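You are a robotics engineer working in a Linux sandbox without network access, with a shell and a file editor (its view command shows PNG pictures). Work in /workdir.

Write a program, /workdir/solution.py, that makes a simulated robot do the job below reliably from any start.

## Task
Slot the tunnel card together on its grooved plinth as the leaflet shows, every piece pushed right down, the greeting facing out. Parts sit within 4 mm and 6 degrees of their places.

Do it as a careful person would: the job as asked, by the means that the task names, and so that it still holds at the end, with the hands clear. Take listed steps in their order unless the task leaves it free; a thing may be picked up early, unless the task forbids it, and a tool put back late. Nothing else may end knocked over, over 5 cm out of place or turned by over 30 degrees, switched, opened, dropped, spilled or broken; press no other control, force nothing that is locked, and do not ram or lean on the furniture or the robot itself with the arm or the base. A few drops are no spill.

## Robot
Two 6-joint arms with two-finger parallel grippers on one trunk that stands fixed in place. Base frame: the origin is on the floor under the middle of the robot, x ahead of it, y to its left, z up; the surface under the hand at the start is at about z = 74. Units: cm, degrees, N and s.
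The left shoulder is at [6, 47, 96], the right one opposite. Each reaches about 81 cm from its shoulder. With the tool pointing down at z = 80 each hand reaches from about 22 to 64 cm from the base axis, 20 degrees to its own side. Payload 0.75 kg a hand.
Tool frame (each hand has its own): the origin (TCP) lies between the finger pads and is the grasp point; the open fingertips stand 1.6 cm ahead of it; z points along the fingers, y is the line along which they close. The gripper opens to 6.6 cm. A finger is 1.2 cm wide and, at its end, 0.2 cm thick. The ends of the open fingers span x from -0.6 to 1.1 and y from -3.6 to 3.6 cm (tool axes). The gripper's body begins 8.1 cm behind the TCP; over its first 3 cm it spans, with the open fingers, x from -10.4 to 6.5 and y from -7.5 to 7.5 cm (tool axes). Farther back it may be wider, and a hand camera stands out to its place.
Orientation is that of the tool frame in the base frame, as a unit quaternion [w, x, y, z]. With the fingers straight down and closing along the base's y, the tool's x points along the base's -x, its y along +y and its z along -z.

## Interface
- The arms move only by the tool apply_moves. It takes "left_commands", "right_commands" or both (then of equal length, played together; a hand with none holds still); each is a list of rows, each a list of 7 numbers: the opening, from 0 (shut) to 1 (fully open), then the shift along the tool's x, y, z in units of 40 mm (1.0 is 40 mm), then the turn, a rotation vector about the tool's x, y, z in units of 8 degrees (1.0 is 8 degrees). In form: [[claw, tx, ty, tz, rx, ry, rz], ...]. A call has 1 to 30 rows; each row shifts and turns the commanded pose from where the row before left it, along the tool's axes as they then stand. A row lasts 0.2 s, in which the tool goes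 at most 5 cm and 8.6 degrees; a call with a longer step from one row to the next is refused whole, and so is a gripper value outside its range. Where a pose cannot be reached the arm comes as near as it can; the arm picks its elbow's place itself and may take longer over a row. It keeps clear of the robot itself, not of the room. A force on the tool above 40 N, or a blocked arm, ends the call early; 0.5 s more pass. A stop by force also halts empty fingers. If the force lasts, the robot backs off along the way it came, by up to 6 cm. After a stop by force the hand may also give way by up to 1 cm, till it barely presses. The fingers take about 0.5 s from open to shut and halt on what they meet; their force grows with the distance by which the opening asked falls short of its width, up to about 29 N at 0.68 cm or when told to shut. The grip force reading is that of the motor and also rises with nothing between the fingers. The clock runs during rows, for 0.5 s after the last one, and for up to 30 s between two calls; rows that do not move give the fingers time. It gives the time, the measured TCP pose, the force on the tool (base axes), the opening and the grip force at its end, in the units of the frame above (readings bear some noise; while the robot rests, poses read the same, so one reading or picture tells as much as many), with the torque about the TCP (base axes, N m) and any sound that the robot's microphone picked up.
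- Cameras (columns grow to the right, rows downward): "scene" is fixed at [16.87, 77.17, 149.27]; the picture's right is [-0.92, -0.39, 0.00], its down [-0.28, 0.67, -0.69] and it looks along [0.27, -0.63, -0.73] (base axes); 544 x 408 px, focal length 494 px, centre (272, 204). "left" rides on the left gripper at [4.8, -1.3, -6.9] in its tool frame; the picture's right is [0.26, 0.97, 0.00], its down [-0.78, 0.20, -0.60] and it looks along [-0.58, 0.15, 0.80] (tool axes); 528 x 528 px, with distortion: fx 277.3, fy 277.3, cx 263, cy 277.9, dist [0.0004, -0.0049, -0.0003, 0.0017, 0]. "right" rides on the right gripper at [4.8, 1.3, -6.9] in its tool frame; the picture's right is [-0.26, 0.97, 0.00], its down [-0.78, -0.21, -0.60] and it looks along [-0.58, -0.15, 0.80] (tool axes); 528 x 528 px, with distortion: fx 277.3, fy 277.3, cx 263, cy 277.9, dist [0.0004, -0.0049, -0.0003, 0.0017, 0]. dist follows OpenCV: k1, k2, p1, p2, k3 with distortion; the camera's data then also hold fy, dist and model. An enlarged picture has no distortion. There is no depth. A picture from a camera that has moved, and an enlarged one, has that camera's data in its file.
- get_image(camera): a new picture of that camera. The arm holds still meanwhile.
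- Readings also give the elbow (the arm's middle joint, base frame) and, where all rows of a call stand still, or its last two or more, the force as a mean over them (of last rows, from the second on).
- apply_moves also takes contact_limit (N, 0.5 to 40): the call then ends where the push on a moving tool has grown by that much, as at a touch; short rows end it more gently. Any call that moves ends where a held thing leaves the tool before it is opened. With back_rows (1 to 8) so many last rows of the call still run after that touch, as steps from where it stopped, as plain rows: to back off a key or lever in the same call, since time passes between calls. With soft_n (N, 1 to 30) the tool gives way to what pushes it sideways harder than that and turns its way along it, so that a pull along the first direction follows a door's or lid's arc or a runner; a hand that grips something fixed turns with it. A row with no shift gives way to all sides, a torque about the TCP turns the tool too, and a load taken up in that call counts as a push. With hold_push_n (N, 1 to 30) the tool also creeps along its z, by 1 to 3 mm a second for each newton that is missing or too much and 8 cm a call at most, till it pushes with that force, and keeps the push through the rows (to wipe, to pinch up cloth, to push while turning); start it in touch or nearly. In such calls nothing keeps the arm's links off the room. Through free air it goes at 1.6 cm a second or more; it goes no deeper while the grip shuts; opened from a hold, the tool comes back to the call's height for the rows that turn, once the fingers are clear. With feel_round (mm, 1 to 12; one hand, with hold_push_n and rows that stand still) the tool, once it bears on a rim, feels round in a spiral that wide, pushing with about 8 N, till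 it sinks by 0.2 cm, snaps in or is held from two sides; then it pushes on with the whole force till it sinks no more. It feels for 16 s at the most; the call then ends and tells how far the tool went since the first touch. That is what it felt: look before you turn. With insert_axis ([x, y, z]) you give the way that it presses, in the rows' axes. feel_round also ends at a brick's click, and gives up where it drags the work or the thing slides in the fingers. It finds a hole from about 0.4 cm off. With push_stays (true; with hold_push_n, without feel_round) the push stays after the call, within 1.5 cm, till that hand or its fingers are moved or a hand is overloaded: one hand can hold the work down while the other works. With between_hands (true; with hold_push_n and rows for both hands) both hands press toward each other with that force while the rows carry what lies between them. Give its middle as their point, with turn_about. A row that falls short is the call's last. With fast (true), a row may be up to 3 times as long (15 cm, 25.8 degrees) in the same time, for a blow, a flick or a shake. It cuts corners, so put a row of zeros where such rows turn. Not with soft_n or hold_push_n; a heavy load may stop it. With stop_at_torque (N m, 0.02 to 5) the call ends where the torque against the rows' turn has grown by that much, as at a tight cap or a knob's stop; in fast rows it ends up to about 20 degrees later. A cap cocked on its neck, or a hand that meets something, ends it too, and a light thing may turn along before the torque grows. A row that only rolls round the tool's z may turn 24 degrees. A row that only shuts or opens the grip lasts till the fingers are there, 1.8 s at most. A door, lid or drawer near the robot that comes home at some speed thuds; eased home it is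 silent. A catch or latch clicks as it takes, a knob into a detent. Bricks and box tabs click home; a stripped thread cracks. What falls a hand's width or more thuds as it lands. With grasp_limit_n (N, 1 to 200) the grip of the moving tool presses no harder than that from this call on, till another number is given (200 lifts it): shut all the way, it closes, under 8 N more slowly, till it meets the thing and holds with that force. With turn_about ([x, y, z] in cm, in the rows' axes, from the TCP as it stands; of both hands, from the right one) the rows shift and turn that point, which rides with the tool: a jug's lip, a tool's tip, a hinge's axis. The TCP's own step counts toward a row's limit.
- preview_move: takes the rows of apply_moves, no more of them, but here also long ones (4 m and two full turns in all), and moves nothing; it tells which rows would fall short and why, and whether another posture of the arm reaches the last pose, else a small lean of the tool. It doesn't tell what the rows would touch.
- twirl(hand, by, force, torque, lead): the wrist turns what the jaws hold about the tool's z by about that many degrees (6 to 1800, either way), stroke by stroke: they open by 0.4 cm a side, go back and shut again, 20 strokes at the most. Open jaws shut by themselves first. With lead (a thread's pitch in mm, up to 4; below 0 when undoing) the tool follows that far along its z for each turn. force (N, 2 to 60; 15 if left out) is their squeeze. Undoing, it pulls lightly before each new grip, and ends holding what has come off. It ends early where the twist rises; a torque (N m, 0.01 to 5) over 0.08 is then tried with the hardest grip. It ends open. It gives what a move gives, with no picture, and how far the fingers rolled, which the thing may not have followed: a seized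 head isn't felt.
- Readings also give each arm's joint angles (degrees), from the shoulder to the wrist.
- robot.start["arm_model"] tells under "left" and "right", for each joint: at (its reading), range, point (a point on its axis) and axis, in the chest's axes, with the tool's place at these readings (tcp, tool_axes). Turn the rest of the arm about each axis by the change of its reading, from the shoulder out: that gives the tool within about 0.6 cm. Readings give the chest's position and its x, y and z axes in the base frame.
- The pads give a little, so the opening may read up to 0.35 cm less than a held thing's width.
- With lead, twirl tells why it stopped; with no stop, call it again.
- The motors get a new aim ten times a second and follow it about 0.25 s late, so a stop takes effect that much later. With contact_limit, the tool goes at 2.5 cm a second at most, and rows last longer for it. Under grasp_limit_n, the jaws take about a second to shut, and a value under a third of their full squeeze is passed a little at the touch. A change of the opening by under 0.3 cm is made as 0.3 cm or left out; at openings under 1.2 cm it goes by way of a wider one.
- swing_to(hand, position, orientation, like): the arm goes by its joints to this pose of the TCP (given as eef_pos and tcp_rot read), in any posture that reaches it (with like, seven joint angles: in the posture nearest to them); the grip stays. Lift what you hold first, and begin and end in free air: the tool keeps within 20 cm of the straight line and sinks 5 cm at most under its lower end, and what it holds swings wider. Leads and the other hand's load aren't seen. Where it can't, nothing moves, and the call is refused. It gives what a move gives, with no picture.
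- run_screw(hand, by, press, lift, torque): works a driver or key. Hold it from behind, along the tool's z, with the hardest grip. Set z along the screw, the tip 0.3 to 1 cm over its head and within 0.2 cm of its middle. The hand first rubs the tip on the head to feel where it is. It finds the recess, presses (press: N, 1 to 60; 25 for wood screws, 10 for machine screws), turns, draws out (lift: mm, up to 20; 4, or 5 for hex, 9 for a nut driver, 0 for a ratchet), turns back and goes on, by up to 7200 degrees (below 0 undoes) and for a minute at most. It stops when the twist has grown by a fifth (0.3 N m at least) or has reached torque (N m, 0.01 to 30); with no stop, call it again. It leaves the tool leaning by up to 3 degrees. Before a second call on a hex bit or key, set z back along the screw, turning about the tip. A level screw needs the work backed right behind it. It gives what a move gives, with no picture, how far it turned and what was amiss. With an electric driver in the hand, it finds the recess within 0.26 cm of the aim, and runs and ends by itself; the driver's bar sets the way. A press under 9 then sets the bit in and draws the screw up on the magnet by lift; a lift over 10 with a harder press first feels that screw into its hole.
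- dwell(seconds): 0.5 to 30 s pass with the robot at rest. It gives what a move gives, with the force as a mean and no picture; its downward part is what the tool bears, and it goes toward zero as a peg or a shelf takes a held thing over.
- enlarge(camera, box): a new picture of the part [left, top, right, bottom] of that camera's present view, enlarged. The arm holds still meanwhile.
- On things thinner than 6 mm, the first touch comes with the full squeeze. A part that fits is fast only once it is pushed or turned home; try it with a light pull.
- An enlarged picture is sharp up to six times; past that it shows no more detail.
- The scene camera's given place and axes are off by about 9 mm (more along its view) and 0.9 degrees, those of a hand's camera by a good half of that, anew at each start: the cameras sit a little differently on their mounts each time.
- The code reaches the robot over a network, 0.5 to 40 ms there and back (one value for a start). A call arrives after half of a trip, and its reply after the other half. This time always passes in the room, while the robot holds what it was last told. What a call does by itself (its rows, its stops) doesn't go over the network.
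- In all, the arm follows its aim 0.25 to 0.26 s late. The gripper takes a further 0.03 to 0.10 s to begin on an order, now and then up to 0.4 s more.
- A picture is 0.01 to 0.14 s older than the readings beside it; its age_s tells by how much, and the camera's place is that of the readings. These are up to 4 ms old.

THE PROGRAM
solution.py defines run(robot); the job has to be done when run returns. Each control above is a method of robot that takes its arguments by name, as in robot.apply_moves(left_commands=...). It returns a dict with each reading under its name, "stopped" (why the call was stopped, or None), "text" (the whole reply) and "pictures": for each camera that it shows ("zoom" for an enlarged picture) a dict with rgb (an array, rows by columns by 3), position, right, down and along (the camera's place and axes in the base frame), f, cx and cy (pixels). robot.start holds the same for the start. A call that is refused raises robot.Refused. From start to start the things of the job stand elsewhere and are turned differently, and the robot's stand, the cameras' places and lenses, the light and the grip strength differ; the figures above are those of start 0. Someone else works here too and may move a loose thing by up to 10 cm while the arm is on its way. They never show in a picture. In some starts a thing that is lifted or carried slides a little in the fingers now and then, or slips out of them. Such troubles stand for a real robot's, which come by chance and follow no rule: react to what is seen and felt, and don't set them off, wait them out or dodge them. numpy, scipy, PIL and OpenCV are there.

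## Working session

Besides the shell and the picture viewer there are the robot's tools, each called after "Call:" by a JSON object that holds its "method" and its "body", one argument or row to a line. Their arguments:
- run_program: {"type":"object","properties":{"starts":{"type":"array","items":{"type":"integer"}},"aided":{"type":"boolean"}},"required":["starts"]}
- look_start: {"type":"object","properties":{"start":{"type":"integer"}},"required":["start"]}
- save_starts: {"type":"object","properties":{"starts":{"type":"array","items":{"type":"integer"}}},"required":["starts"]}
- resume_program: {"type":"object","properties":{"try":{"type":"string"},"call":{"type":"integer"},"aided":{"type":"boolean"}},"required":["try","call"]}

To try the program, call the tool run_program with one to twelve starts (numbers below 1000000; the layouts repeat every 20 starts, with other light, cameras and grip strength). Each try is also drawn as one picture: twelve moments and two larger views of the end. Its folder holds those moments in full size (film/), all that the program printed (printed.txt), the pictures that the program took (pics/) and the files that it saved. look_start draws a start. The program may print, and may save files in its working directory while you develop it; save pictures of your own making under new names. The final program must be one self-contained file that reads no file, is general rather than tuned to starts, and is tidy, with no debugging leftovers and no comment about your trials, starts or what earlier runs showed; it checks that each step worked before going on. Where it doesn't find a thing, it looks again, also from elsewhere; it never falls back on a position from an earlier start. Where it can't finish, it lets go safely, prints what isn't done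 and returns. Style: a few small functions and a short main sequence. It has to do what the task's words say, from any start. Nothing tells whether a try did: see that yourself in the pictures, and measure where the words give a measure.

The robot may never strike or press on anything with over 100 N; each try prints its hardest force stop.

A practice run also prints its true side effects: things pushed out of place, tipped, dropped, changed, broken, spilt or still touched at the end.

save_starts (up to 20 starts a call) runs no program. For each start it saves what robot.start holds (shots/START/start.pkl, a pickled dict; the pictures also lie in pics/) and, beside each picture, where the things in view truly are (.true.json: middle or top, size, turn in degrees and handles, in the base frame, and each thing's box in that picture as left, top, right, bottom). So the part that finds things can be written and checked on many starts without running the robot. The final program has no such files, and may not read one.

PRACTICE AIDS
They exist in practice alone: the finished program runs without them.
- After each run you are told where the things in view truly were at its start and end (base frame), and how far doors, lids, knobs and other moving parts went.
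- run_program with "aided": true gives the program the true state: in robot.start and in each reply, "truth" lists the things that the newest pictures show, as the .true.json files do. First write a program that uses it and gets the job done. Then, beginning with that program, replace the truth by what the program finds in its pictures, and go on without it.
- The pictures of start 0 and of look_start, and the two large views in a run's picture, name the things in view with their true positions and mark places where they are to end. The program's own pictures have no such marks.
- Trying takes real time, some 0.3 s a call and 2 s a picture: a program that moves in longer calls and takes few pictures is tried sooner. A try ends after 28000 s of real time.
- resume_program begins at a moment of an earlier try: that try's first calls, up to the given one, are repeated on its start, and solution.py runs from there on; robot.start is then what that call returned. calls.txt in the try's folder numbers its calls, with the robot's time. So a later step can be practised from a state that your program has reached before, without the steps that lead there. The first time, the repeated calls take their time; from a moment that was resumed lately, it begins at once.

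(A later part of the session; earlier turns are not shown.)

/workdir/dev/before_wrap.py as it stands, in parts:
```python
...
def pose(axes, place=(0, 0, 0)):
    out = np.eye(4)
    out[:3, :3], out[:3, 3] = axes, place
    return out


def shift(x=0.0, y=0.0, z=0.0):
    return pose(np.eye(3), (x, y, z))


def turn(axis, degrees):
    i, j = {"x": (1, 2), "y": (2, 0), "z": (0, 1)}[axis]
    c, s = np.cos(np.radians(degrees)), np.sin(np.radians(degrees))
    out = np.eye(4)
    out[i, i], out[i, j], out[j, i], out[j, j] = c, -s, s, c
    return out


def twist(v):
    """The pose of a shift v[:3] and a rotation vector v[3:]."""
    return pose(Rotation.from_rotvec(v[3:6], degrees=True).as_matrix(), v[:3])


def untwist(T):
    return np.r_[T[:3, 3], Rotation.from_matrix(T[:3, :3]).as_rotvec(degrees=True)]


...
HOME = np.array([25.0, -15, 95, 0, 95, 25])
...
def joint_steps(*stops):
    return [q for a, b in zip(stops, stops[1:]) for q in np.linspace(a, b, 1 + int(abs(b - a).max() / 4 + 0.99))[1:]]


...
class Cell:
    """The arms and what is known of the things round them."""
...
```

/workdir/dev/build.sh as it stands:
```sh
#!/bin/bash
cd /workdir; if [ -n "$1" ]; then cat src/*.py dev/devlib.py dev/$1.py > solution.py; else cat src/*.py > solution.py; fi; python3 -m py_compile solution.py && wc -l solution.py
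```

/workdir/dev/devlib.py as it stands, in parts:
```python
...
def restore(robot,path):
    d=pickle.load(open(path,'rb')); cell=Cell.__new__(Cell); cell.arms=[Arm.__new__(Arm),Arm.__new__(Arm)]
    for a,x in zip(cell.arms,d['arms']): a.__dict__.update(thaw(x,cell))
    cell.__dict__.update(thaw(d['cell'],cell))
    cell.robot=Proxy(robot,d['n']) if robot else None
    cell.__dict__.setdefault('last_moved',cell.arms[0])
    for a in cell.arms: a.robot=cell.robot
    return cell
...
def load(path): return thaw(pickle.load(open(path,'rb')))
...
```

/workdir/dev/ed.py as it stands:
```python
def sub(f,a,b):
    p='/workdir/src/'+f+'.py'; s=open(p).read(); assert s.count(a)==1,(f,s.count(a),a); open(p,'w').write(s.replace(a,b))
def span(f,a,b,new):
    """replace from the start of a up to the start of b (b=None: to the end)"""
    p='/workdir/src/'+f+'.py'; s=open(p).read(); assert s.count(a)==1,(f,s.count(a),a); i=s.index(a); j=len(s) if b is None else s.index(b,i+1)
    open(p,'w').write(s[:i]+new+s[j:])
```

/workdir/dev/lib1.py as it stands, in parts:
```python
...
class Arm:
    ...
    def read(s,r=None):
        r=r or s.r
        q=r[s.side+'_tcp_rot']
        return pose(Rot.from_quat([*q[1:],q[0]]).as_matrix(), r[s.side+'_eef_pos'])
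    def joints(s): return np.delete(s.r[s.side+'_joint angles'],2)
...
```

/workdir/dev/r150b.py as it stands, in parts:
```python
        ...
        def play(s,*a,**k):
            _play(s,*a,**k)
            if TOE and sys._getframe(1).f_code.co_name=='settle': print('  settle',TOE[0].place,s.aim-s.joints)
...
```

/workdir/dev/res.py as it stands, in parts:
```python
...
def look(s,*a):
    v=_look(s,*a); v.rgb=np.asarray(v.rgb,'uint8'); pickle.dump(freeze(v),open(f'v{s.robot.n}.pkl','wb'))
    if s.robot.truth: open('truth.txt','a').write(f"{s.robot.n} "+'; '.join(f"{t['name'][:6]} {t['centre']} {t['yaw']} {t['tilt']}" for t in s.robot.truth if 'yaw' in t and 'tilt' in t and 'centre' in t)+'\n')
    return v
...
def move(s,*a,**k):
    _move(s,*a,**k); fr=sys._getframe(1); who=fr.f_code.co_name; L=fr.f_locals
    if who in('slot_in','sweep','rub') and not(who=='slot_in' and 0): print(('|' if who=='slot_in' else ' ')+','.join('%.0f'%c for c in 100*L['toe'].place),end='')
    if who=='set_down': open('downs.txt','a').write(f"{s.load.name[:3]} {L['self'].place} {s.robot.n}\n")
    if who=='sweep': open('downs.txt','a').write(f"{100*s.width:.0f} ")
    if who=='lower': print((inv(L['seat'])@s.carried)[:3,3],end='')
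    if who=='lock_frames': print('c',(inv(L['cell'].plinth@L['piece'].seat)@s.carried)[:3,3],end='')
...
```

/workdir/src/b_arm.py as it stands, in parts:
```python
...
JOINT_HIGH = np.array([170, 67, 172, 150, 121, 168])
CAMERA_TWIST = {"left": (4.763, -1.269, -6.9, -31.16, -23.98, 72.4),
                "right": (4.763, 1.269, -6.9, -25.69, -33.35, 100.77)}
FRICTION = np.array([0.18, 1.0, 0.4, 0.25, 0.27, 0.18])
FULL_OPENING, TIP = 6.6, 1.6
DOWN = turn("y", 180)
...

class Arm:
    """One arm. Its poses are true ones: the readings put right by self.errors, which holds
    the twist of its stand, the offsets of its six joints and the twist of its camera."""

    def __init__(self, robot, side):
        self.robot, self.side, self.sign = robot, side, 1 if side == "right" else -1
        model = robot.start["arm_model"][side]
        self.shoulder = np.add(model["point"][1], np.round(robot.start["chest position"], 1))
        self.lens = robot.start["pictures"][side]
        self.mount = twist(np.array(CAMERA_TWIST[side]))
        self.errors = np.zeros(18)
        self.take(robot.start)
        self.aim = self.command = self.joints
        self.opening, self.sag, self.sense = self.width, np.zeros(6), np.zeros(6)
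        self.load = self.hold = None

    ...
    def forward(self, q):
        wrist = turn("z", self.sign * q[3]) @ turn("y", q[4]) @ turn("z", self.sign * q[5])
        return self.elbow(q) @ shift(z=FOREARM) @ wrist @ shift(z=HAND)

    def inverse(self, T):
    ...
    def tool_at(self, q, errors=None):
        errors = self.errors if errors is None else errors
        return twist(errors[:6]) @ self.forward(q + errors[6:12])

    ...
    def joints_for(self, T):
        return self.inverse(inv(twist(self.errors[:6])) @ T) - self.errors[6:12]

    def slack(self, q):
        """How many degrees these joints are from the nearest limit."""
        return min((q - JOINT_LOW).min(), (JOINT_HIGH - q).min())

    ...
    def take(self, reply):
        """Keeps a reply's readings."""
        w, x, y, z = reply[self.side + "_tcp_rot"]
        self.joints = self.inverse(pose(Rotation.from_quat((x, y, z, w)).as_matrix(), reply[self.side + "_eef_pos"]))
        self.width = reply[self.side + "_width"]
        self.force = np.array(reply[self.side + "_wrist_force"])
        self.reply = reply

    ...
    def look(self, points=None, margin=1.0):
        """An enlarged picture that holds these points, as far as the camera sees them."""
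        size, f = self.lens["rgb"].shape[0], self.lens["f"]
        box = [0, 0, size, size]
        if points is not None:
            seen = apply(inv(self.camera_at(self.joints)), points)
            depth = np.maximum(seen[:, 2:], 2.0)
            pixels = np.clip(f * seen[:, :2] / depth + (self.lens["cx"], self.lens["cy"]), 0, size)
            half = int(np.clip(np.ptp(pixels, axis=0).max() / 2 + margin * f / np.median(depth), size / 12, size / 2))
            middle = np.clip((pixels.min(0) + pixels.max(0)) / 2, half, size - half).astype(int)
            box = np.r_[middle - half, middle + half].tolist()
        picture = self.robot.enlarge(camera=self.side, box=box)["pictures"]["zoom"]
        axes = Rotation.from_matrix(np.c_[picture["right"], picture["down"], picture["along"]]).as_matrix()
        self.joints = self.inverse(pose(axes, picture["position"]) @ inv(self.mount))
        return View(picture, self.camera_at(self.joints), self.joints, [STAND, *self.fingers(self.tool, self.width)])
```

```bash
cd /workdir && cat > dev/cmpj.py <<'F'
exec(open('/workdir/dev/offl.py').read())
for run in ('115_start192','115_start195','115_start189','115_start191'):
  for f in sorted(glob.glob(f'/workdir/runs/{run}/ck_*.pkl'),key=os.path.getmtime)[1:5]:
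    c=restore(None,f)
    for a in c.arms:
        q=a.joints.copy(); a.take(a.reply); d=untwist(inv(a.forward(a.joints))@a.forward(q))
        if abs(d).max()>0: print(run[-3:],a.side[0],d,end=' ')
  print()
c=restore(None,'/workdir/runs/115_start195/ck_right2.pkl'); L=c.arms[0]; print(L.sag,list(L.reply.get('pictures',{})))
F
python3 dev/cmpj.py
```

```text
192 l [0. 0. 0. 0. 0. 0.] 192 r [-0.09 -0.08 -0.06 -0.1   0.03  0.1 ] 192 l [-0.15  0.07  0.13  0.14 -0.07  0.03] 192 r [ 0.  0.  0.  0. -0. -0.] 192 l [ 0.  0.  0. -0.  0. -0.] 192 r [-0.14 -0.1  -0.04 -0.09  0.05  0.14] 192 l [-0.16  0.1   0.09 -0.03 -0.03 -0.1 ] 192 r [-0. -0. -0.  0. -0. -0.] 
195 l [-0.  0.  0. -0.  0.  0.] 195 r [-0.05  0.03  0.01 -0.13 -0.08  0.1 ] 195 l [ 0.2  -0.05  0.06  0.15 -0.23 -0.16] 195 r [ 0. -0.  0.  0.  0.  0.] 195 l [-0.  0. -0. -0. -0. -0.] 195 r [-0.12 -0.01  0.05 -0.    0.01  0.04] 195 l [ 0.13 -0.06 -0.04  0.17 -0.12 -0.13] 195 r [ 0. -0.  0. -0.  0. -0.] 
189 l [ 0.  0.  0. -0.  0.  0.] 189 r [ 0.13 -0.1  -0.17 -0.03  0.04  0.06] 189 l [ 0.06  0.14 -0.02 -0.    0.08 -0.06] 189 r [-0.  0.  0. -0. -0. -0.] 189 l [ 0.  0.  0. -0.  0. -0.] 189 r [-0.08 -0.04 -0.21 -0.21  0.08  0.39] 189 l [ 0.04  0.04 -0.11  0.02 -0.07  0.05] 189 r [ 0. -0.  0. -0. -0. -0.] 
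191 l [ 0.  0.  0.  0. -0.  0.] 191 r [-0.08  0.01 -0.13 -0.03 -0.02  0.18] 191 l [-0.26 -0.09 -0.3   0.43 -0.05 -0.35] 191 r [ 0.  0.  0. -0. -0. -0.] 191 l [ 0.  0.  0. -0.  0. -0.] 191 r [-0.05  0.17 -0.12 -0.35 -0.2   0.23] 191 l [-0.09  0.01 -0.13  0.25 -0.24 -0.19] 191 r [-0.  0.  0.  0.  0.  0.] 
[ 0.13 -0.09  1.08  0.08 -1.    0.31] []
```

```bash
cd /workdir && cat > dev/fr.py <<'F'
def run(robot):
    global FRICTION
    cell=Cell(robot); FRICTION=np.zeros(6); out=[]
    for arm in cell.arms:
        for name,q in (('home',HOME),('low',arm.joints_for(shift(34,-8*arm.sign,97)@turn('x',45*arm.sign)@DOWN@turn('z',90*arm.sign))),('far',arm.joints_for(shift(50,-30*arm.sign,98)@DOWN))):
            if arm.slack(q)<2: q=arm.joints_for(shift(34,-8*arm.sign,97)@turn('x',45*arm.sign)@DOWN@turn('z',-90*arm.sign))
            arm.play(joint_steps(arm.aim,q),rest=2)
            lag=[]
            for d in (1,-1,1,-1):
                arm.play(list(np.linspace(arm.aim,q+1.5*d,7)[1:])); lag.append(arm.command-arm.joints)
            a=arm.joints; arm.play([arm.aim],rest=8)
            out.append(f"{arm.side[0]} {name} f {(lag[2]-lag[3])/2} sag {(lag[2]+lag[3])/2} creep {(arm.joints-a)[1]:.2f}")
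        arm.play(joint_steps(arm.aim,HOME))
    open('fr.txt','w').write('\n'.join(out)+'\n')
F
dev/build.sh fr
```

```text
1771 solution.py
```

Call:
{"method": "run_program", "body": {
  "starts": [192,195,189,191],
  "aided": true
}}

```text
start 192: the program ran to its end; ended at 85 s after 38 calls; force stops 0; side effects: none; picture: runs/116_start192/film.png
truly, at the start (base frame, cm): grooved plinth middle [39.9, 9.6, 76.3], turned 27.0 degrees; yellow back panel middle [47.2, 41.1, 80.7], turned -91.0 degrees; purple frame middle [36.1, -22.3, 80.7], turned -91.0 degrees; green frame middle [27.9, 41.5, 80.7], turned -91.0 degrees; pink frame middle [45.5, -22.5, 80.7], turned -91.0 degrees; white frame middle [37.3, 41.3, 80.7], turned -91.0 degrees; slotted strip middle [41.8, 26.2, 76.8], turned -91.0 degrees; slotted strip middle [32.3, 26.4, 76.8], turned -91.0 degrees; orange card butterfly middle [26.9, -19.3, 78.1], turned -91.0 degrees; blue card butterfly middle [27.1, -7.3, 78.1], turned -91.0 degrees; greeting plaque middle [39.1, -7.4, 76.9], turned -91.0 degrees; grey project board middle [36.5, 9.5, 75.1], turned -91.0 degrees; tunnel card leaflet middle [64.4, 7.8, 87.3], turned -95.0 degrees
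truly, at the end (base frame, cm): grooved plinth middle [39.9, 9.6, 76.3], turned 27.0 degrees; yellow back panel middle [47.2, 41.1, 80.7], turned -91.0 degrees; purple frame middle [36.1, -22.3, 80.7], turned -91.0 degrees; green frame middle [27.9, 41.5, 80.7], turned -91.0 degrees; pink frame middle [45.5, -22.5, 80.7], turned -91.0 degrees; white frame middle [37.3, 41.3, 80.7], turned -91.0 degrees; slotted strip middle [41.8, 26.2, 76.8], turned -91.0 degrees; slotted strip middle [32.3, 26.4, 76.8], turned -91.0 degrees; orange card butterfly middle [26.9, -19.3, 78.1], turned -91.0 degrees; blue card butterfly middle [27.1, -7.3, 78.1], turned -91.0 degrees; greeting plaque middle [39.1, -7.4, 76.9], turned -91.0 degrees; grey project board middle [36.5, 9.5, 75.1], turned -91.0 degrees

start 195: the program ran to its end; ended at 86 s after 38 calls; force stops 0; side effects: none; picture: runs/116_start195/film.png
truly, at the start (base frame, cm): grooved plinth middle [38.4, 13.3, 76.3], turned 160.0 degrees; yellow back panel middle [53.0, 45.3, 80.7], turned -90.0 degrees; purple frame middle [43.2, -18.3, 80.7], turned -90.0 degrees; green frame middle [33.7, 45.3, 80.7], turned -90.0 degrees; pink frame middle [52.7, -18.3, 80.7], turned -90.0 degrees; white frame middle [43.2, 45.3, 80.7], turned -90.0 degrees; slotted strip middle [48.0, 30.3, 76.8], turned -90.0 degrees; slotted strip middle [38.5, 30.3, 76.8], turned -90.0 degrees; orange card butterfly middle [34.0, -15.5, 78.1], turned -90.0 degrees; blue card butterfly middle [34.0, -3.5, 78.1], turned -90.0 degrees; greeting plaque middle [46.0, -3.3, 76.9], turned -90.0 degrees; grey project board middle [43.0, 13.5, 75.1], turned -90.0 degrees
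truly, at the end (base frame, cm): grooved plinth middle [38.4, 13.3, 76.3], turned 160.0 degrees; yellow back panel middle [53.0, 45.3, 80.7], turned -90.0 degrees; purple frame middle [43.2, -18.3, 80.7], turned -90.0 degrees; green frame middle [33.7, 45.3, 80.7], turned -90.0 degrees; pink frame middle [52.7, -18.3, 80.7], turned -90.0 degrees; white frame middle [43.2, 45.3, 80.7], turned -90.0 degrees; slotted strip middle [48.0, 30.3, 76.8], turned -90.0 degrees; slotted strip middle [38.5, 30.3, 76.8], turned -90.0 degrees; orange card butterfly middle [34.0, -15.5, 78.1], turned -90.0 degrees; blue card butterfly middle [34.0, -3.5, 78.1], turned -90.0 degrees; greeting plaque middle [46.0, -3.3, 76.9], turned -90.0 degrees; grey project board middle [43.0, 13.5, 75.1], turned -90.0 degrees

start 189: the program ran to its end; ended at 86 s after 38 calls; force stops 0; side effects: none; picture: runs/116_start189/film.png
truly, at the start (base frame, cm): grooved plinth middle [38.0, 3.0, 76.3], turned -90.0 degrees; yellow back panel middle [46.9, 34.8, 80.7], turned -90.0 degrees; purple frame middle [37.3, -28.8, 80.7], turned -90.0 degrees; green frame middle [27.7, 34.7, 80.7], turned -90.0 degrees; pink frame middle [46.8, -28.8, 80.7], turned -90.0 degrees; white frame middle [37.1, 34.8, 80.7], turned -90.0 degrees; slotted strip middle [42.0, 19.8, 76.8], turned -90.0 degrees; slotted strip middle [32.5, 19.7, 76.8], turned -90.0 degrees; orange card butterfly middle [28.1, -26.1, 78.1], turned -90.0 degrees; blue card butterfly middle [28.0, -14.1, 78.1], turned -90.0 degrees; greeting plaque middle [40.0, -13.8, 76.9], turned -90.0 degrees; grey project board middle [37.0, 3.0, 75.1], turned -90.0 degrees; tunnel card leaflet middle [65.1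, 3.3, 87.3], turned -85.0 degrees
truly, at the end (base frame, cm): grooved plinth middle [38.0, 3.0, 76.3], turned -90.0 degrees; yellow back panel middle [46.9, 34.8, 80.7], turned -90.0 degrees; purple frame middle [37.3, -28.8, 80.7], turned -90.0 degrees; green frame middle [27.7, 34.7, 80.7], turned -90.0 degrees; pink frame middle [46.8, -28.8, 80.7], turned -90.0 degrees; white frame middle [37.1, 34.8, 80.7], turned -90.0 degrees; slotted strip middle [42.0, 19.8, 76.8], turned -90.0 degrees; slotted strip middle [32.5, 19.7, 76.8], turned -90.0 degrees; orange card butterfly middle [28.1, -26.1, 78.1], turned -90.0 degrees; blue card butterfly middle [28.0, -14.1, 78.1], turned -90.0 degrees; greeting plaque middle [40.0, -13.8, 76.9], turned -90.0 degrees

start 191: the program ran to its end; ended at 84 s after 38 calls; force stops 0; side effects: none; picture: runs/116_start191/film.png
truly, at the start (base frame, cm): grooved plinth middle [44.9, 13.4, 76.3], turned -9.0 degrees; yellow back panel middle [57.7, 45.1, 80.7], turned -91.0 degrees; purple frame middle [47.4, -18.4, 80.7], turned -91.0 degrees; green frame middle [38.4, 45.2, 80.7], turned -91.0 degrees; pink frame middle [56.8, -18.5, 80.7], turned -91.0 degrees; white frame middle [47.9, 45.2, 80.7], turned -91.0 degrees; slotted strip middle [52.6, 30.1, 76.8], turned -91.0 degrees; slotted strip middle [43.1, 30.2, 76.8], turned -91.0 degrees; orange card butterfly middle [38.2, -15.5, 78.1], turned -91.0 degrees; blue card butterfly middle [38.3, -3.5, 78.1], turned -91.0 degrees; greeting plaque middle [50.3, -3.5, 76.9], turned -91.0 degrees; grey project board middle [47.4, 13.4, 75.1], turned -91.0 degrees; tunnel card leaflet middle [77.1, 8.7, 87.3], turned -81.0 degrees
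truly, at the end (base frame, cm): grooved plinth middle [44.9, 13.4, 76.3], turned -9.0 degrees; yellow back panel middle [57.7, 45.1, 80.7], turned -91.0 degrees; purple frame middle [47.4, -18.4, 80.7], turned -91.0 degrees; green frame middle [38.4, 45.2, 80.7], turned -91.0 degrees; pink frame middle [56.8, -18.5, 80.7], turned -91.0 degrees; white frame middle [47.9, 45.2, 80.7], turned -91.0 degrees; slotted strip middle [52.6, 30.1, 76.8], turned -91.0 degrees; slotted strip middle [43.1, 30.2, 76.8], turned -91.0 degrees; orange card butterfly middle [38.2, -15.5, 78.1], turned -91.0 degrees; blue card butterfly middle [38.3, -3.5, 78.1], turned -91.0 degrees; greeting plaque middle [50.3, -3.5, 76.9], turned -91.0 degrees
```

```bash
cd /workdir && cp dev/final_1900.py solution.py; for s in 192 195 189 191; do echo $s; sed 's/  */ /g' runs/116_start$s/fr.txt; done
```

```text
192
l home f [0.29 0.82 0.42 0.09 0.37 0.23] sag [ 0.64 0.19 -0.34 -0.63 0.17 0.45] creep -0.24
l low f [0.12 1.02 0.34 0.07 0.38 0.25] sag [-0.03 -0.21 -0.21 -0.2 0.03 0.13] creep -0.08
l far f [0.07 1.14 0.3 0.24 0.35 0.04] sag [ 0.06 -0.57 -0.01 -0.63 -0.04 0.08] creep -0.17
r home f [0.06 0.78 0.48 0.16 0.2 0.01] sag [ 0.61 0.2 -0.39 -0.64 0.21 0.31] creep -0.05
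r low f [0.16 0.96 0.48 0.18 0.15 0.18] sag [-0.02 -0.27 -0.15 -0.23 0.11 0.29] creep -0.03
r far f [0.06 1.28 0.3 0.19 0.41 0.2 ] sag [-0.02 -0.65 0.15 -0.43 -0.25 -0.08] creep -0.08
195
l home f [0.14 0.81 0.4 0.21 0.28 0.2 ] sag [ 0.28 -0.07 -0.09 -0.23 0.05 0.26] creep -0.11
l low f [0.12 1.04 0.38 0.41 0.37 0.08] sag [ 0.03 -0.39 0.06 0.04 -0.03 0.24] creep -0.08
l far f [0.13 1.13 0.3 0.22 0.3 0.33] sag [ 0.1 -0.78 0.27 -0.43 -0.25 0.09] creep -0.27
r home f [0.33 0.88 0.52 0.06 0.29 0.21] sag [ 0.46 0.27 -0.38 -0.55 0.15 0.46] creep -0.06
r low f [0.04 1.05 0.41 0.16 0.49 0.12] sag [ 0.02 -0.37 0.03 0.06 -0.12 0.35] creep -0.15
r far f [0.06 1.21 0.44 0.23 0.27 0.2 ] sag [ 0.12 -0.71 0.16 -0.65 -0.3 0.19] creep -0.11
189
l home f [0.16 1.02 0.39 0.2 0.27 0.28] sag [ 0.87 0.13 -0.3 -0.81 0.25 0.6 ] creep -0.16
l low f [0.14 1.11 0.35 0.04 0.39 0.27] sag [ 0.07 -0.19 -0.28 -0.75 -0.02 0.78] creep -0.12
l far f [0.09 1.19 0.54 0.33 0.1 0.22] sag [ 0.14 -0.59 0.17 -0.65 -0.12 0.21] creep -0.23
r home f [0.09 0.85 0.32 0.14 0.41 0.09] sag [ 0.34 -0.01 -0.05 -0.31 -0.19 0.36] creep -0.19
r low f [0.17 1.11 0.4 0.11 0.28 0.22] sag [-0.02 -0.38 0.04 0.58 -0.1 -0.35] creep -0.08
r far f [0.11 1.23 0.24 0.26 0.38 0.19] sag [ 0.03 -0.79 0.28 -0.36 -0.4 0.13] creep -0.13
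191
l home f [-0.04 0.7 0.51 0.25 0.21 -0.09] sag [ 0.1 0.09 -0.04 -0.15 -0.11 0.09] creep -0.14
l low f [ 0.06 0.9 0.63 0.26 0.21 -0.07] sag [ 0.02 -0.15 -0.13 0.43 0.06 -0.11] creep -0.11
l far f [0.2 1.16 0.3 0.03 0.41 0.48] sag [-0.04 -0.56 0.05 -0.32 0.02 0.12] creep -0.18
r home f [-0.02 0.57 0.59 0.18 0.22 0.1 ] sag [ 0.43 -0.16 -0.04 -0.55 -0.01 0.2 ] creep -0.04
r low f [ 0.03 0.94 0.55 0.27 0.26 -0.02] sag [ 0.02 -0.37 -0.03 0.17 -0.21 0.04] creep -0.15
r far f [-0.03 1.1 0.36 0.25 0.21 -0. ] sag [-0.04 -0.72 0.24 -0.37 -0.23 -0.11] creep -0.17
```

```bash
cd /workdir && cat > dev/mnt.py <<'F'
exec(open('/workdir/dev/offl.py').read())
for f in sorted(glob.glob('/workdir/shots/*/start.pkl'))[:9]:
    s=pickle.load(open(f,'rb')); out=[]
    for side in ('left','right'):
        w,x,y,z=s[side+'_tcp_rot']; T=pose(Rotation.from_quat((x,y,z,w)).as_matrix(),s[side+'_eef_pos']); p=s['pictures'][side]
        C=pose(Rotation.from_matrix(np.c_[p['right'],p['down'],p['along']]).as_matrix(),p['position'])
        out.append(untwist(inv(T)@C@inv(twist(np.array(CAMERA_TWIST[side])))))
    print(f.split('/')[3],*out)
F
python3 dev/mnt.py; grep -n -i -E "camera-derived|look\(" -r /workdir/*.md 2>/dev/null | head -3
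```

```text
0 [-0.01 -0.05  0.03 -0.04  0.05  0.16] [ 0.02  0.09 -0.03  0.07  0.03  0.07]
1 [ 0.08 -0.02 -0.   -0.05 -0.06 -0.03] [-0.12 -0.04  0.02  0.01  0.03  0.04]
10 [ 0.06  0.01 -0.02 -0.02 -0.04 -0.01] [-0.13 -0.03  0.03  0.02 -0.02  0.  ]
11 [-0.03 -0.01  0.01  0.06  0.03  0.02] [ 0.11  0.01  0.    0.12 -0.01  0.08]
12 [-0.05 -0.02  0.01 -0.03  0.01  0.03] [ 0.08  0.12  0.03 -0.01  0.08  0.05]
13 [-0.04 -0.03 -0.01  0.04 -0.08 -0.02] [-0.05  0.09 -0.03  0.04 -0.16 -0.  ]
14 [ 0.02 -0.07  0.02  0.05  0.19 -0.03] [0.   0.11 0.   0.07 0.1  0.09]
15 [ 0.06 -0.03 -0.    0.11 -0.03  0.02] [-0.08 -0.12 -0.03  0.14 -0.09  0.02]
16 [-0.05  0.02  0.01 -0.09 -0.02  0.03] [ 0.16 -0.    0.03  0.01 -0.    0.03]
```

```bash
cd /workdir && cat > dev/fr.py <<'F'
def run(robot):
    cell=Cell(robot); out=[]; arm=cell.arms[0]; data=[]
    base=[HOME]+[arm.joints_for(shift(34,8,97)@turn('x',a)@DOWN@turn('z',r)) for a,r in ((-45,90),(-45,-90),(0,0),(10,90))]
    for q in base:
        if arm.slack(q)<2: continue
        arm.play(joint_steps(arm.aim,q),rest=4)
        for k,d in enumerate((0,0,0.15,0.15,0.5,0.5,2,2)):
            arm.move(shift(z=d)@arm.tool_at(arm.aim),step=0.3,rest=3)
            r=arm.reply; A=arm.forward(arm.joints); ja=np.array(r['left_joint angles']); arm.look(np.array([[40,10,77.]]),0.1); B=arm.forward(arm.joints)
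            data.append((A,B,ja))
            out.append(f"{d} tool {untwist(inv(A)@B)} base {B[:3,3]-A[:3,3]} j {(arm.joints-ja[[0,1,3,4,5,6]])}")
        out.append('')
    open('fr.txt','w').write('\n'.join(out)+'\n'); pickle.dump(data,open('fr.pkl','wb'))
F
dev/build.sh fr
```

```text
1770 solution.py
```

Call:
{"method": "run_program", "body": {
  "starts": [195],
  "aided": true
}}

```text
start 195: the program ran to its end; ended at 101 s after 87 calls; force stops 0; side effects: none; picture: runs/117_start195/film.png
truly, at the start (base frame, cm): grooved plinth middle [38.4, 13.3, 76.3], turned 160.0 degrees; yellow back panel middle [53.0, 45.3, 80.7], turned -90.0 degrees; purple frame middle [43.2, -18.3, 80.7], turned -90.0 degrees; green frame middle [33.7, 45.3, 80.7], turned -90.0 degrees; pink frame middle [52.7, -18.3, 80.7], turned -90.0 degrees; white frame middle [43.2, 45.3, 80.7], turned -90.0 degrees; slotted strip middle [48.0, 30.3, 76.8], turned -90.0 degrees; slotted strip middle [38.5, 30.3, 76.8], turned -90.0 degrees; orange card butterfly middle [34.0, -15.5, 78.1], turned -90.0 degrees; blue card butterfly middle [34.0, -3.5, 78.1], turned -90.0 degrees; greeting plaque middle [46.0, -3.3, 76.9], turned -90.0 degrees; grey project board middle [43.0, 13.5, 75.1], turned -90.0 degrees
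truly, at the end (base frame, cm): grooved plinth middle [38.4, 13.3, 76.3], turned 160.0 degrees; yellow back panel middle [53.0, 45.3, 80.7], turned -90.0 degrees; purple frame middle [43.2, -18.3, 80.7], turned -90.0 degrees; green frame middle [33.7, 45.3, 80.7], turned -90.0 degrees; pink frame middle [52.7, -18.3, 80.7], turned -90.0 degrees; white frame middle [43.2, 45.3, 80.7], turned -90.0 degrees; slotted strip middle [48.0, 30.3, 76.8], turned -90.0 degrees; slotted strip middle [38.5, 30.3, 76.8], turned -90.0 degrees; orange card butterfly middle [34.0, -15.5, 78.1], turned -90.0 degrees; blue card butterfly middle [34.0, -3.5, 78.1], turned -90.0 degrees; greeting plaque middle [46.0, -3.3, 76.9], turned -90.0 degrees; grey project board middle [43.0, 13.5, 75.1], turned -90.0 degrees; tunnel card leaflet middle [71.6, 10.5, 87.3], turned -95.0 degrees
```

```bash
cd /workdir && cp dev/final_1900.py solution.py; sed 's/  */ /g' runs/117_start195/fr.txt | head -27
```

```text
0 tool [ 0.23 -0.11 0.18 -0.08 -0.06 0.09] base [-0.21 -0.12 -0.2 ] j [ 0.39 -0.37 0.75 -0.11 -0.47 0.45]
0 tool [ 0.24 -0.1 0.18 -0.08 -0.06 0.09] base [-0.22 -0.11 -0.2 ] j [ 0.4 -0.38 0.74 -0.12 -0.45 0.45]
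0.15 tool [ 0.27 -0.11 0.2 -0.04 -0.08 0.07] base [-0.26 -0.12 -0.22] j [ 0.51 -0.42 0.79 -0.13 -0.44 0.52]
0.15 tool [ 0.26 -0.11 0.16 0. -0.07 -0.03] base [-0.25 -0.11 -0.18] j [ 0.44 -0.38 0.71 -0.1 -0.36 0.5 ]
0.5 tool [ 0.26 -0.09 0.16 -0.09 -0. 0.01] base [-0.25 -0.09 -0.17] j [ 0.5 -0.39 0.71 -0.15 -0.34 0.46]
0.5 tool [ 0.28 -0.1 0.19 -0.05 -0.05 0.02] base [-0.27 -0.11 -0.2 ] j [ 0.52 -0.46 0.76 -0.14 -0.38 0.48]
2 tool [ 0.27 -0.1 0.19 -0.08 0.03 0.05] base [-0.25 -0.11 -0.21] j [ 0.43 -0.41 0.84 -0.17 -0.43 0.47]
2 tool [ 0.21 -0.11 0.19 -0.06 -0.09 -0.01] base [-0.2 -0.12 -0.2 ] j [ 0.43 -0.48 0.83 -0.1 -0.47 0.44]

0 tool [ 0.24 -0.06 0.23 -0.06 0.07 0.1 ] base [-0.06 0.01 -0.33] j [ 0.08 0.14 0.47 0.46 -0.52 -0.65]
0 tool [ 0.24 -0.06 0.23 -0.07 0.07 0.08] base [-0.06 0.01 -0.33] j [ 0.07 0.13 0.49 0.47 -0.52 -0.65]
0.15 tool [ 0.26 -0.05 0.21 -0.03 0.06 0.11] base [-0.05 0.04 -0.34] j [ 0.06 0.1 0.48 0.58 -0.53 -0.69]
0.15 tool [ 0.27 -0.06 0.19 -0.09 -0. 0.04] base [-0.06 0.06 -0.33] j [-0.01 0.11 0.49 0.51 -0.43 -0.78]
0.5 tool [ 0.23 -0.06 0.22 -0.07 -0.03 0.07] base [-0.06 0. -0.32] j [ 0.05 0.16 0.48 0.45 -0.56 -0.72]
0.5 tool [ 0.23 -0.06 0.21 -0.05 0.05 0.12] base [-0.06 0.01 -0.31] j [ 0.05 0.17 0.43 0.42 -0.51 -0.56]
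2 tool [ 0.24 -0.07 0.18 -0.09 0.08 0.12] base [-0.07 0.04 -0.29] j [-0.02 0.01 0.59 0.45 -0.46 -0.67]
2 tool [ 0.24 -0.06 0.22 -0.11 0.07 0.07] base [-0.06 0.02 -0.32] j [ 0. 0.06 0.57 0.34 -0.56 -0.54]

0 tool [ 0.26 -0.08 0.18 0.07 0.01 0.09] base [ 0.08 -0.31 0.05] j [ 0.37 0.39 -0.63 -0.42 -0.14 0.66]
0 tool [ 0.26 -0.07 0.18 0.09 -0.11 0.1 ] base [ 0.07 -0.32 0.05] j [ 0.36 0.38 -0.66 -0.42 -0.14 0.67]
0.15 tool [ 0.26 -0.09 0.24 0.06 -0.08 0.1 ] base [ 0.09 -0.36 0.01] j [ 0.37 0.44 -0.73 -0.38 -0.12 0.7 ]
0.15 tool [ 0.26 -0.06 0.2 0.07 0.01 -0.05] base [ 0.06 -0.33 0.04] j [ 0.36 0.33 -0.66 -0.37 -0.11 0.74]
0.5 tool [ 0.27 -0.04 0.21 0.06 -0.07 0.04] base [ 0.04 -0.34 0.04] j [ 0.39 0.39 -0.64 -0.37 -0.14 0.66]
0.5 tool [ 0.26 -0.08 0.2 -0.04 -0.04 0.04] base [ 0.08 -0.33 0.04] j [ 0.35 0.4 -0.71 -0.36 -0.13 0.61]
2 tool [ 0.26 -0.08 0.21 0.03 0.08 0.03] base [ 0.08 -0.33 0.03] j [ 0.26 0.41 -0.71 -0.37 -0.1 0.58]
2 tool [ 0.26 -0.04 0.22 0.04 -0.01 0.04] base [ 0.04 -0.34 0.03] j [ 0.31 0.42 -0.73 -0.31 -0.02 0.65]
```

```bash
cd /workdir && grep -n "CAMERA_TWIST\|\.mount" src/*.py | cut -c1-150; python3 - <<'F'
exec(open('/workdir/dev/ed.py').read())
sub('b_arm','''CAMERA_TWIST = {"left": (4.763, -1.269, -6.9, -31.16, -23.98, 72.4),
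                "right": (4.763, 1.269, -6.9, -25.69, -33.35, 100.77)}
''','')
sub('b_arm','''        self.mount = twist(np.array(CAMERA_TWIST[side]))
        self.errors = np.zeros(18)
        self.take(robot.start)
''','''        self.errors = np.zeros(18)
        self.take(robot.start)
        self.mount = inv(self.forward(self.joints)) @ camera_pose(self.lens)
''')
sub('b_arm','''        axes = Rotation.from_matrix(np.c_[picture["right"], picture["down"], picture["along"]]).as_matrix()
        self.joints = self.inverse(pose(axes, picture["position"]) @ inv(self.mount))
''','''        self.joints = self.inverse(camera_pose(picture) @ inv(self.mount))
''')
sub('b_arm','''class Arm:
''','''def camera_pose(picture):
    axes = Rotation.from_matrix(np.c_[picture["right"], picture["down"], picture["along"]]).as_matrix()
    return pose(axes, picture["position"])


class Arm:
''')
F
python3 - <<'F'
import glob,pickle
exec(open('/workdir/dev/offl.py').read())
for f in sorted(glob.glob('/workdir/shots/*/start.pkl'))[:3]:
    class R: start=pickle.load(open(f,'rb'))
    print([untwist(Arm(R,s).mount) for s in ('left','right')])
F
dev/build.sh full
```

```text
src/b_arm.py:8:CAMERA_TWIST = {"left": (4.763, -1.269, -6.9, -31.16, -23.98, 72.4),
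src/b_arm.py:37:        self.mount = twist(np.array(CAMERA_TWIST[side]))
src/b_arm.py:70:        return self.tool_at(q, errors) @ self.mount @ twist(errors[12:])
src/b_arm.py:189:        self.joints = self.inverse(pose(axes, picture["position"]) @ inv(self.mount))
src/f_cell.py:147:        return arm.joints_for(camera @ inv(arm.mount))
[array([  4.75,  -1.31,  -6.87, -31.14, -23.96,  72.58]), array([  4.78,   1.37,  -6.93, -25.6 , -33.41, 100.82])]
[array([  4.85,  -1.3 ,  -6.9 , -31.24, -23.99,  72.38]), array([  4.64,   1.23,  -6.88, -25.64, -33.35, 100.8 ])]
[array([  4.83,  -1.26,  -6.91, -31.2 , -24.  ,  72.39]), array([  4.63,   1.24,  -6.87, -25.69, -33.38, 100.76])]
1842 solution.py
```

Call:
{"method": "run_program", "body": {
  "starts": [192,195,179,200],
  "aided": true
}}

```text
start 192: the program ran to its end; ended at 1392 s after 680 calls; force stops 0; side effects: none; picture: runs/118_start192/film.png
truly, at the start (base frame, cm): grooved plinth middle [39.9, 9.6, 76.3], turned 27.0 degrees; yellow back panel middle [47.2, 41.1, 80.7], turned -91.0 degrees; purple frame middle [36.1, -22.3, 80.7], turned -91.0 degrees; green frame middle [27.9, 41.5, 80.7], turned -91.0 degrees; pink frame middle [45.5, -22.5, 80.7], turned -91.0 degrees; white frame middle [37.3, 41.3, 80.7], turned -91.0 degrees; slotted strip middle [41.8, 26.2, 76.8], turned -91.0 degrees; slotted strip middle [32.3, 26.4, 76.8], turned -91.0 degrees; orange card butterfly middle [26.9, -19.3, 78.1], turned -91.0 degrees; blue card butterfly middle [27.1, -7.3, 78.1], turned -91.0 degrees; greeting plaque middle [39.1, -7.4, 76.9], turned -91.0 degrees; grey project board middle [36.5, 9.5, 75.1], turned -91.0 degrees; tunnel card leaflet middle [64.4, 7.8, 87.3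], turned -95.0 degrees
truly, at the end (base frame, cm): grooved plinth middle [34.1, 5.7, 76.3], turned -88.0 degrees; yellow back panel middle [39.9, 6.0, 81.9], turned -88.0 degrees; purple frame middle [37.9, 5.9, 81.9], turned -88.0 degrees; green frame middle [35.9, 5.8, 81.9], turned -88.0 degrees; pink frame middle [33.9, 5.8, 81.9], turned -88.0 degrees; white frame middle [31.9, 5.7, 81.9], turned -88.0 degrees; slotted strip middle [35.7, 11.0, 87.3], turned 2.0 degrees; slotted strip middle [36.1, 0.7, 87.3], turned -178.0 degrees; orange card butterfly middle [29.7, 10.9, 79.3], turned -88.0 degrees; blue card butterfly middle [30.1, 0.3, 79.3], turned -87.0 degrees; greeting plaque middle [27.9, 5.5, 78.1], turned -88.0 degrees; grey project board middle [36.5, 9.5, 75.1], turned -91.0 degrees

yel 0.10 pur 0.07 gre 0.04 pin 0.11 whi 0.08 lef 0.10 rig 0.08 ora 0.05 blu 0.05 gre 0.02

start 195: the program ran to its end; ended at 1359 s after 680 calls; force stops 0; side effects: none; picture: runs/118_start195/film.png
truly, at the start (base frame, cm): grooved plinth middle [38.4, 13.3, 76.3], turned 160.0 degrees; yellow back panel middle [53.0, 45.3, 80.7], turned -90.0 degrees; purple frame middle [43.2, -18.3, 80.7], turned -90.0 degrees; green frame middle [33.7, 45.3, 80.7], turned -90.0 degrees; pink frame middle [52.7, -18.3, 80.7], turned -90.0 degrees; white frame middle [43.2, 45.3, 80.7], turned -90.0 degrees; slotted strip middle [48.0, 30.3, 76.8], turned -90.0 degrees; slotted strip middle [38.5, 30.3, 76.8], turned -90.0 degrees; orange card butterfly middle [34.0, -15.5, 78.1], turned -90.0 degrees; blue card butterfly middle [34.0, -3.5, 78.1], turned -90.0 degrees; greeting plaque middle [46.0, -3.3, 76.9], turned -90.0 degrees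; grey project board middle [43.0, 13.5, 75.1], turned -90.0 degrees
truly, at the end (base frame, cm): grooved plinth middle [36.4, 11.6, 76.3], turned -88.0 degrees; yellow back panel middle [42.2, 11.7, 81.9], turned -88.0 degrees; purple frame middle [40.1, 11.6, 81.9], turned -88.0 degrees; green frame middle [38.1, 11.6, 81.9], turned -88.0 degrees; pink frame middle [36.2, 11.5, 81.9], turned -88.0 degrees; white frame middle [34.2, 11.4, 81.9], turned -88.0 degrees; slotted strip middle [37.9, 16.7, 87.3], turned 2.0 degrees; slotted strip middle [38.4, 6.4, 87.3], turned 2.0 degrees; orange card butterfly middle [32.0, 16.7, 79.3], turned -88.0 degrees; blue card butterfly middle [32.4, 6.1, 79.3], turned -86.0 degrees; greeting plaque middle [30.2, 11.3, 78.1], turned -88.0 degrees; grey project board middle [42.9, 13.5, 75.1], turned -90.0 degrees

yel 0.10 pur 0.16 gre 0.12 pin 0.09 whi 0.12 lef 0.16 rig 0.13 ora 0.05 blu 0.06 gre 0.08

start 179: the program ran to its end; ended at 1603 s after 769 calls; force stops 0; side effects: none; picture: runs/118_start179/film.png
truly, at the start (base frame, cm): grooved plinth middle [38.7, 13.5, 76.3], turned 30.0 degrees; yellow back panel middle [52.3, 45.4, 80.7], turned -91.0 degrees; purple frame middle [41.8, -18.0, 80.7], turned -91.0 degrees; green frame middle [33.0, 45.7, 80.7], turned -91.0 degrees; pink frame middle [51.2, -18.1, 80.7], turned -91.0 degrees; white frame middle [42.5, 45.6, 80.7], turned -91.0 degrees; slotted strip middle [47.1, 30.5, 76.8], turned -91.0 degrees; slotted strip middle [37.6, 30.6, 76.8], turned -91.0 degrees; orange card butterfly middle [32.6, -15.1, 78.1], turned -91.0 degrees; blue card butterfly middle [32.7, -3.1, 78.1], turned -91.0 degrees; greeting plaque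 middle [44.7, -3.1, 76.9], turned -91.0 degrees; grey project board middle [41.9, 13.8, 75.1], turned -91.0 degrees; tunnel card leaflet middle [71.3, 13.1, 87.3], turned -81.0 degrees
truly, at the end (base frame, cm): grooved plinth middle [36.3, 12.1, 76.3], turned -87.0 degrees; yellow back panel middle [42.1, 12.4, 81.9], turned -87.0 degrees; purple frame middle [40.1, 12.3, 81.9], turned -87.0 degrees; green frame middle [38.1, 12.1, 81.9], turned -87.0 degrees; pink frame middle [36.1, 12.0, 81.9], turned -87.0 degrees; white frame middle [34.1, 11.9, 81.9], turned -87.0 degrees; slotted strip middle [38.4, 7.0, 87.3], turned 3.0 degrees; slotted strip middle [37.9, 17.3, 87.3], turned -177.0 degrees; orange card butterfly middle [31.9, 17.2, 79.3], turned -87.0 degrees; blue card butterfly middle [32.4, 6.7, 79.3], turned -87.0 degrees; greeting plaque middle [30.2, 11.8, 78.1], turned -87.0 degrees; grey project board middle [41.9, 13.8, 75.1], turned -91.0 degrees
the plinth has moved.
the left strip is not right down in its place.
yel 0.01 pur 0.01 gre 0.09 pin 0.09 whi 0.08 lef 0.08 rig 0.07 ora 0.08 blu 0.11 gre 0.09

start 200: the program ran to its end; ended at 1818 s after 857 calls; force stops 0; side effects: none; picture: runs/118_start200/film.png
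truly, at the start (base frame, cm): grooved plinth middle [43.7, 11.2, 76.3], turned 87.0 degrees; yellow back panel middle [50.7, 45.1, 80.7], turned -90.0 degrees; purple frame middle [41.3, -18.6, 80.7], turned -90.0 degrees; green frame middle [31.4, 44.9, 80.7], turned -90.0 degrees; pink frame middle [50.8, -18.5, 80.7], turned -90.0 degrees; white frame middle [40.9, 45.0, 80.7], turned -90.0 degrees; slotted strip middle [45.8, 30.0, 76.8], turned -90.0 degrees; slotted strip middle [36.3, 30.0, 76.8], turned -90.0 degrees; orange card butterfly middle [32.0, -15.8, 78.1], turned -90.0 degrees; blue card butterfly middle [32.0, -3.8, 78.1], turned -90.0 degrees; greeting plaque middle [44.0, -3.6, 76.9], turned -90.0 degrees; grey project board middle [40.9, 13.2, 75.1], turned -90.0 degrees
truly, at the end (base frame, cm): grooved plinth middle [36.2, 10.4, 76.3], turned -92.0 degrees; yellow back panel middle [42.1, 10.1, 81.9], turned -92.0 degrees; purple frame middle [40.0, 10.2, 81.9], turned -92.0 degrees; green frame middle [38.1, 10.2, 81.9], turned -92.0 degrees; pink frame middle [36.1, 10.3, 81.9], turned -92.0 degrees; white frame middle [34.0, 10.4, 81.9], turned -92.0 degrees; slotted strip middle [38.3, 15.4, 87.3], turned -2.0 degrees; slotted strip middle [37.8, 5.1, 87.3], turned 178.0 degrees; orange card butterfly middle [32.3, 15.8, 79.3], turned -92.0 degrees; blue card butterfly middle [31.8, 5.3, 79.3], turned -91.0 degrees; greeting plaque middle [30.1, 10.7, 78.1], turned -93.0 degrees; grey project board middle [40.8, 13.2, 75.1], turned -90.0 degrees
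the plinth is not where it was.
the left strip does not go down.
the left strip does not go down.
yel 0.14 pur 0.07 gre 0.17 pin 0.15 whi 0.08 lef 0.14 rig 0.10 ora 0.12 blu 0.05 gre 0.13
```

```bash
cd /workdir && dev/build.sh >/dev/null; cp solution.py dev/final_2120.py; cp dev/final_1900.py solution.py; sed -n '/== left/,/== orange/p' runs/118_start200/log.txt | sed 's/P 0[^]]*\] //g; s/  */ /g; s/\[ /[/g; s/ \]/]/g' | grep -v -E "^(settle|L |CHECKP|board|RAISED|$)" | cut -c1-420 | head -24; echo; sed -n '/== left/,$p' runs/118_start179/log.txt | grep -E "INSPECT|Setback|^==" | sed 's/.*INSPECT/INSPECT/; s/  */ /g' | cut -c1-100
```

```text
== left strip waiting l-0.6/+10c 0.45 0 0 463
closed [-0.04 0.03 0.12] 0.13 474
0.67 0.67 0.67 d [-0.04 -0.05 -0.05 0.2 -0.22 -0.13] at [-0.2 6.57 -0.28 0.8 -0.35 -0.3] 483
0.60 0.61 0.60 d [0.02 -0.03 -0. 0.03 -0.06 -0.01] at [-0. 3.12 -0.14 0.25 -0.1 -0.23] 487
[0.1 1.58 -0.07][0.18 1.09 -0.14][0.28 1.05 -0.1][-0.07 1.06 -0.04][-0.01 1.06 0.11][-0.01 1.06 0.01][0.07 1.07 0.03][0.15 1.05 0.05][0.09 1.05 0.04][-0.12 1.05 -0.12][-0.02 1.05 -0.07][-0.02 1.04 -0.02][0.02 1.04 -0.02][0.18 1.03 -0.03]0.55 0.55 0.50 d [0.06 0.05 -0.01 0.24 -0.14 0.38] at [-0.24 1.04 -0.03 -0.79 1.38 2.11] 512
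Setback: the left strip does not go down.
== left strip held l-0.7/+10c 0.48 0 0 524
0.76 0.76 0.76 d [-0.04 0.02 0.01 -0.44 0.04 -0.14] at [0.18 6.61 0.05 -0.74 -0.03 -0.13] 530
0.69 0.69 0.69 d [-0. 0. -0.01 -0.15 0.01 -0.] at [-0.13 2.77 -0.16 -0.23 0.16 -0.01] 534
[-0.05 1.57 0.06][-0.09 1.22 0.05][-0.29 1.12 0.04][0.02 1.11 -0.04][0.26 0.68 -0.04][0.09 0.31 -0.06][-0.07 0.07 0.]0.65 0.66 0.66 d [0. -0.02 0.01 -0.24 0.06 0.65] at [-0.06 0.02 -0. -0.21 0.21 0.36] 548
c [-0.04 -0.01 -0.02]0.55 0.56 d [-0.06 -0.03 0.01 0.08 0.05 0.08] INSPECT [-0.06 -0.04 0.01 -0.06 -0.02 0.] seated 552
== right strip waiting l+0.6/-10h 0.45 0 0 552
closed [-0.06 0.05 -0.07] 0.13 562
0.63 0.62 0.62 d [-0.13 0.02 0.06 -0.22 -0.46 -0.09] at [0.12 7.1 0.57 -1.03 -0.07 -0.45] 570
0.61 0.62 0.62 d [0.04 0.01 0. 0.13 0.04 -0.04] at [0.2 3.48 0.42 -0.66 0.19 -0.57] 574
[-0.09 1.45 0.12][-0.12 1.09 0.09][-0.13 0.75 0.08][-0.14 0.44 0.03][-0.13 0.02 0.01]0.76 0.76 0.76 d [-0.04 -0.01 0.01 -0.09 -0.32 -0.09] at [0.04 0. -0.14 -0.05 -0.11 -0.23] 587
c [0.09 0.03 -0.18]0.78 0.70 d [0.22 -0.06 -0.03 0.11 -0.32 -0.1] INSPECT [0.22 -0.05 -0.06 0.22 -0.07 0.] seated 591
== orange butterfly waiting l-0.9/-45h 0.24 -1 0 591
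== left strip standing l+0.6/-10h 0.77 0 0 770
closed [-0.04 0.03 0.02] 0.13 779
0.66 0.67 0.67 d [-0.02 -0.04 0.06 -0.11 -0.28 0.07] at [0.22 6.84 0.26 -0.44 -0.18 0.01] 786
0.59 0.59 0.59 d [-0.06 -0.04 0.01 -0.1 -0.22 0.2] at [-0. 3.19 -0.09 -0.02 -0.35 0.17] 790
[-0.03 1.6 -0.05][-0.01 1.21 -0.05][-0.09 0.8 -0.07][-0.17 0.78 -0.1][0.1 0.78 -0.13][-0.06 0.76 -0.14][-0.15 0.76 -0.18][-0.47 0.72 -0.16][-0.02 0.72 -0.18][-0.02 0.71 -0.16][-0.02 0.7 -0.14]0.59 0.59 0.60 d [-0.01 0.04 -0.01 0.05 0.19 -0.35] at [0.02 0.72 -0.18 0.72 0.05 -1.41] 813
Setback: the left strip does not go down.

== left strip waiting l-0.6/+10c 0.45 0 0 452
INSPECT [0.35 0.02 0.01 0.35 0. 0.03] standing 500
Setback: the left strip is not right down in its place.
INSPECT [ 0.35 0.04 -0.02 0.35 0.04 -0.01] standing 513
== left strip standing l+0.6/-10h 0.64 0 0 514
INSPECT [-0. -0.02 -0.02 -0. 0.01 0. ] seated 546
== right strip waiting l-0.6/+10c 0.45 0 0 546
INSPECT [ 0.1 -0.07 0.02 0.1 -0.06 0.07] seated 592
== orange butterfly waiting l-1.2/-40h 0.33 -1 0 592
INSPECT [0.06 0.1 0. 0.06 0.09 0. ] seated 643
== blue butterfly waiting r+0.9/+55c 0.09 1 0 643
INSPECT [-0.06 0.11 0. -0.06 0.11 0. ] seated 689
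== greeting plaque waiting r+2.6/+58c l-1.0/+5c 0.68 -1 0 689
== greeting plaque held r+2.5/+58c l-1.0/+5c 0.68 -1 0 709
INSPECT [0.04 0.08 0.01 0.04 0.07 0. ] seated 759
INSPECT [-0. 0.04 0. -0. 0.04 0.01] seated 762
INSPECT [-0. -0.01 0.07 -0. -0.01 0.08] seated 766
```

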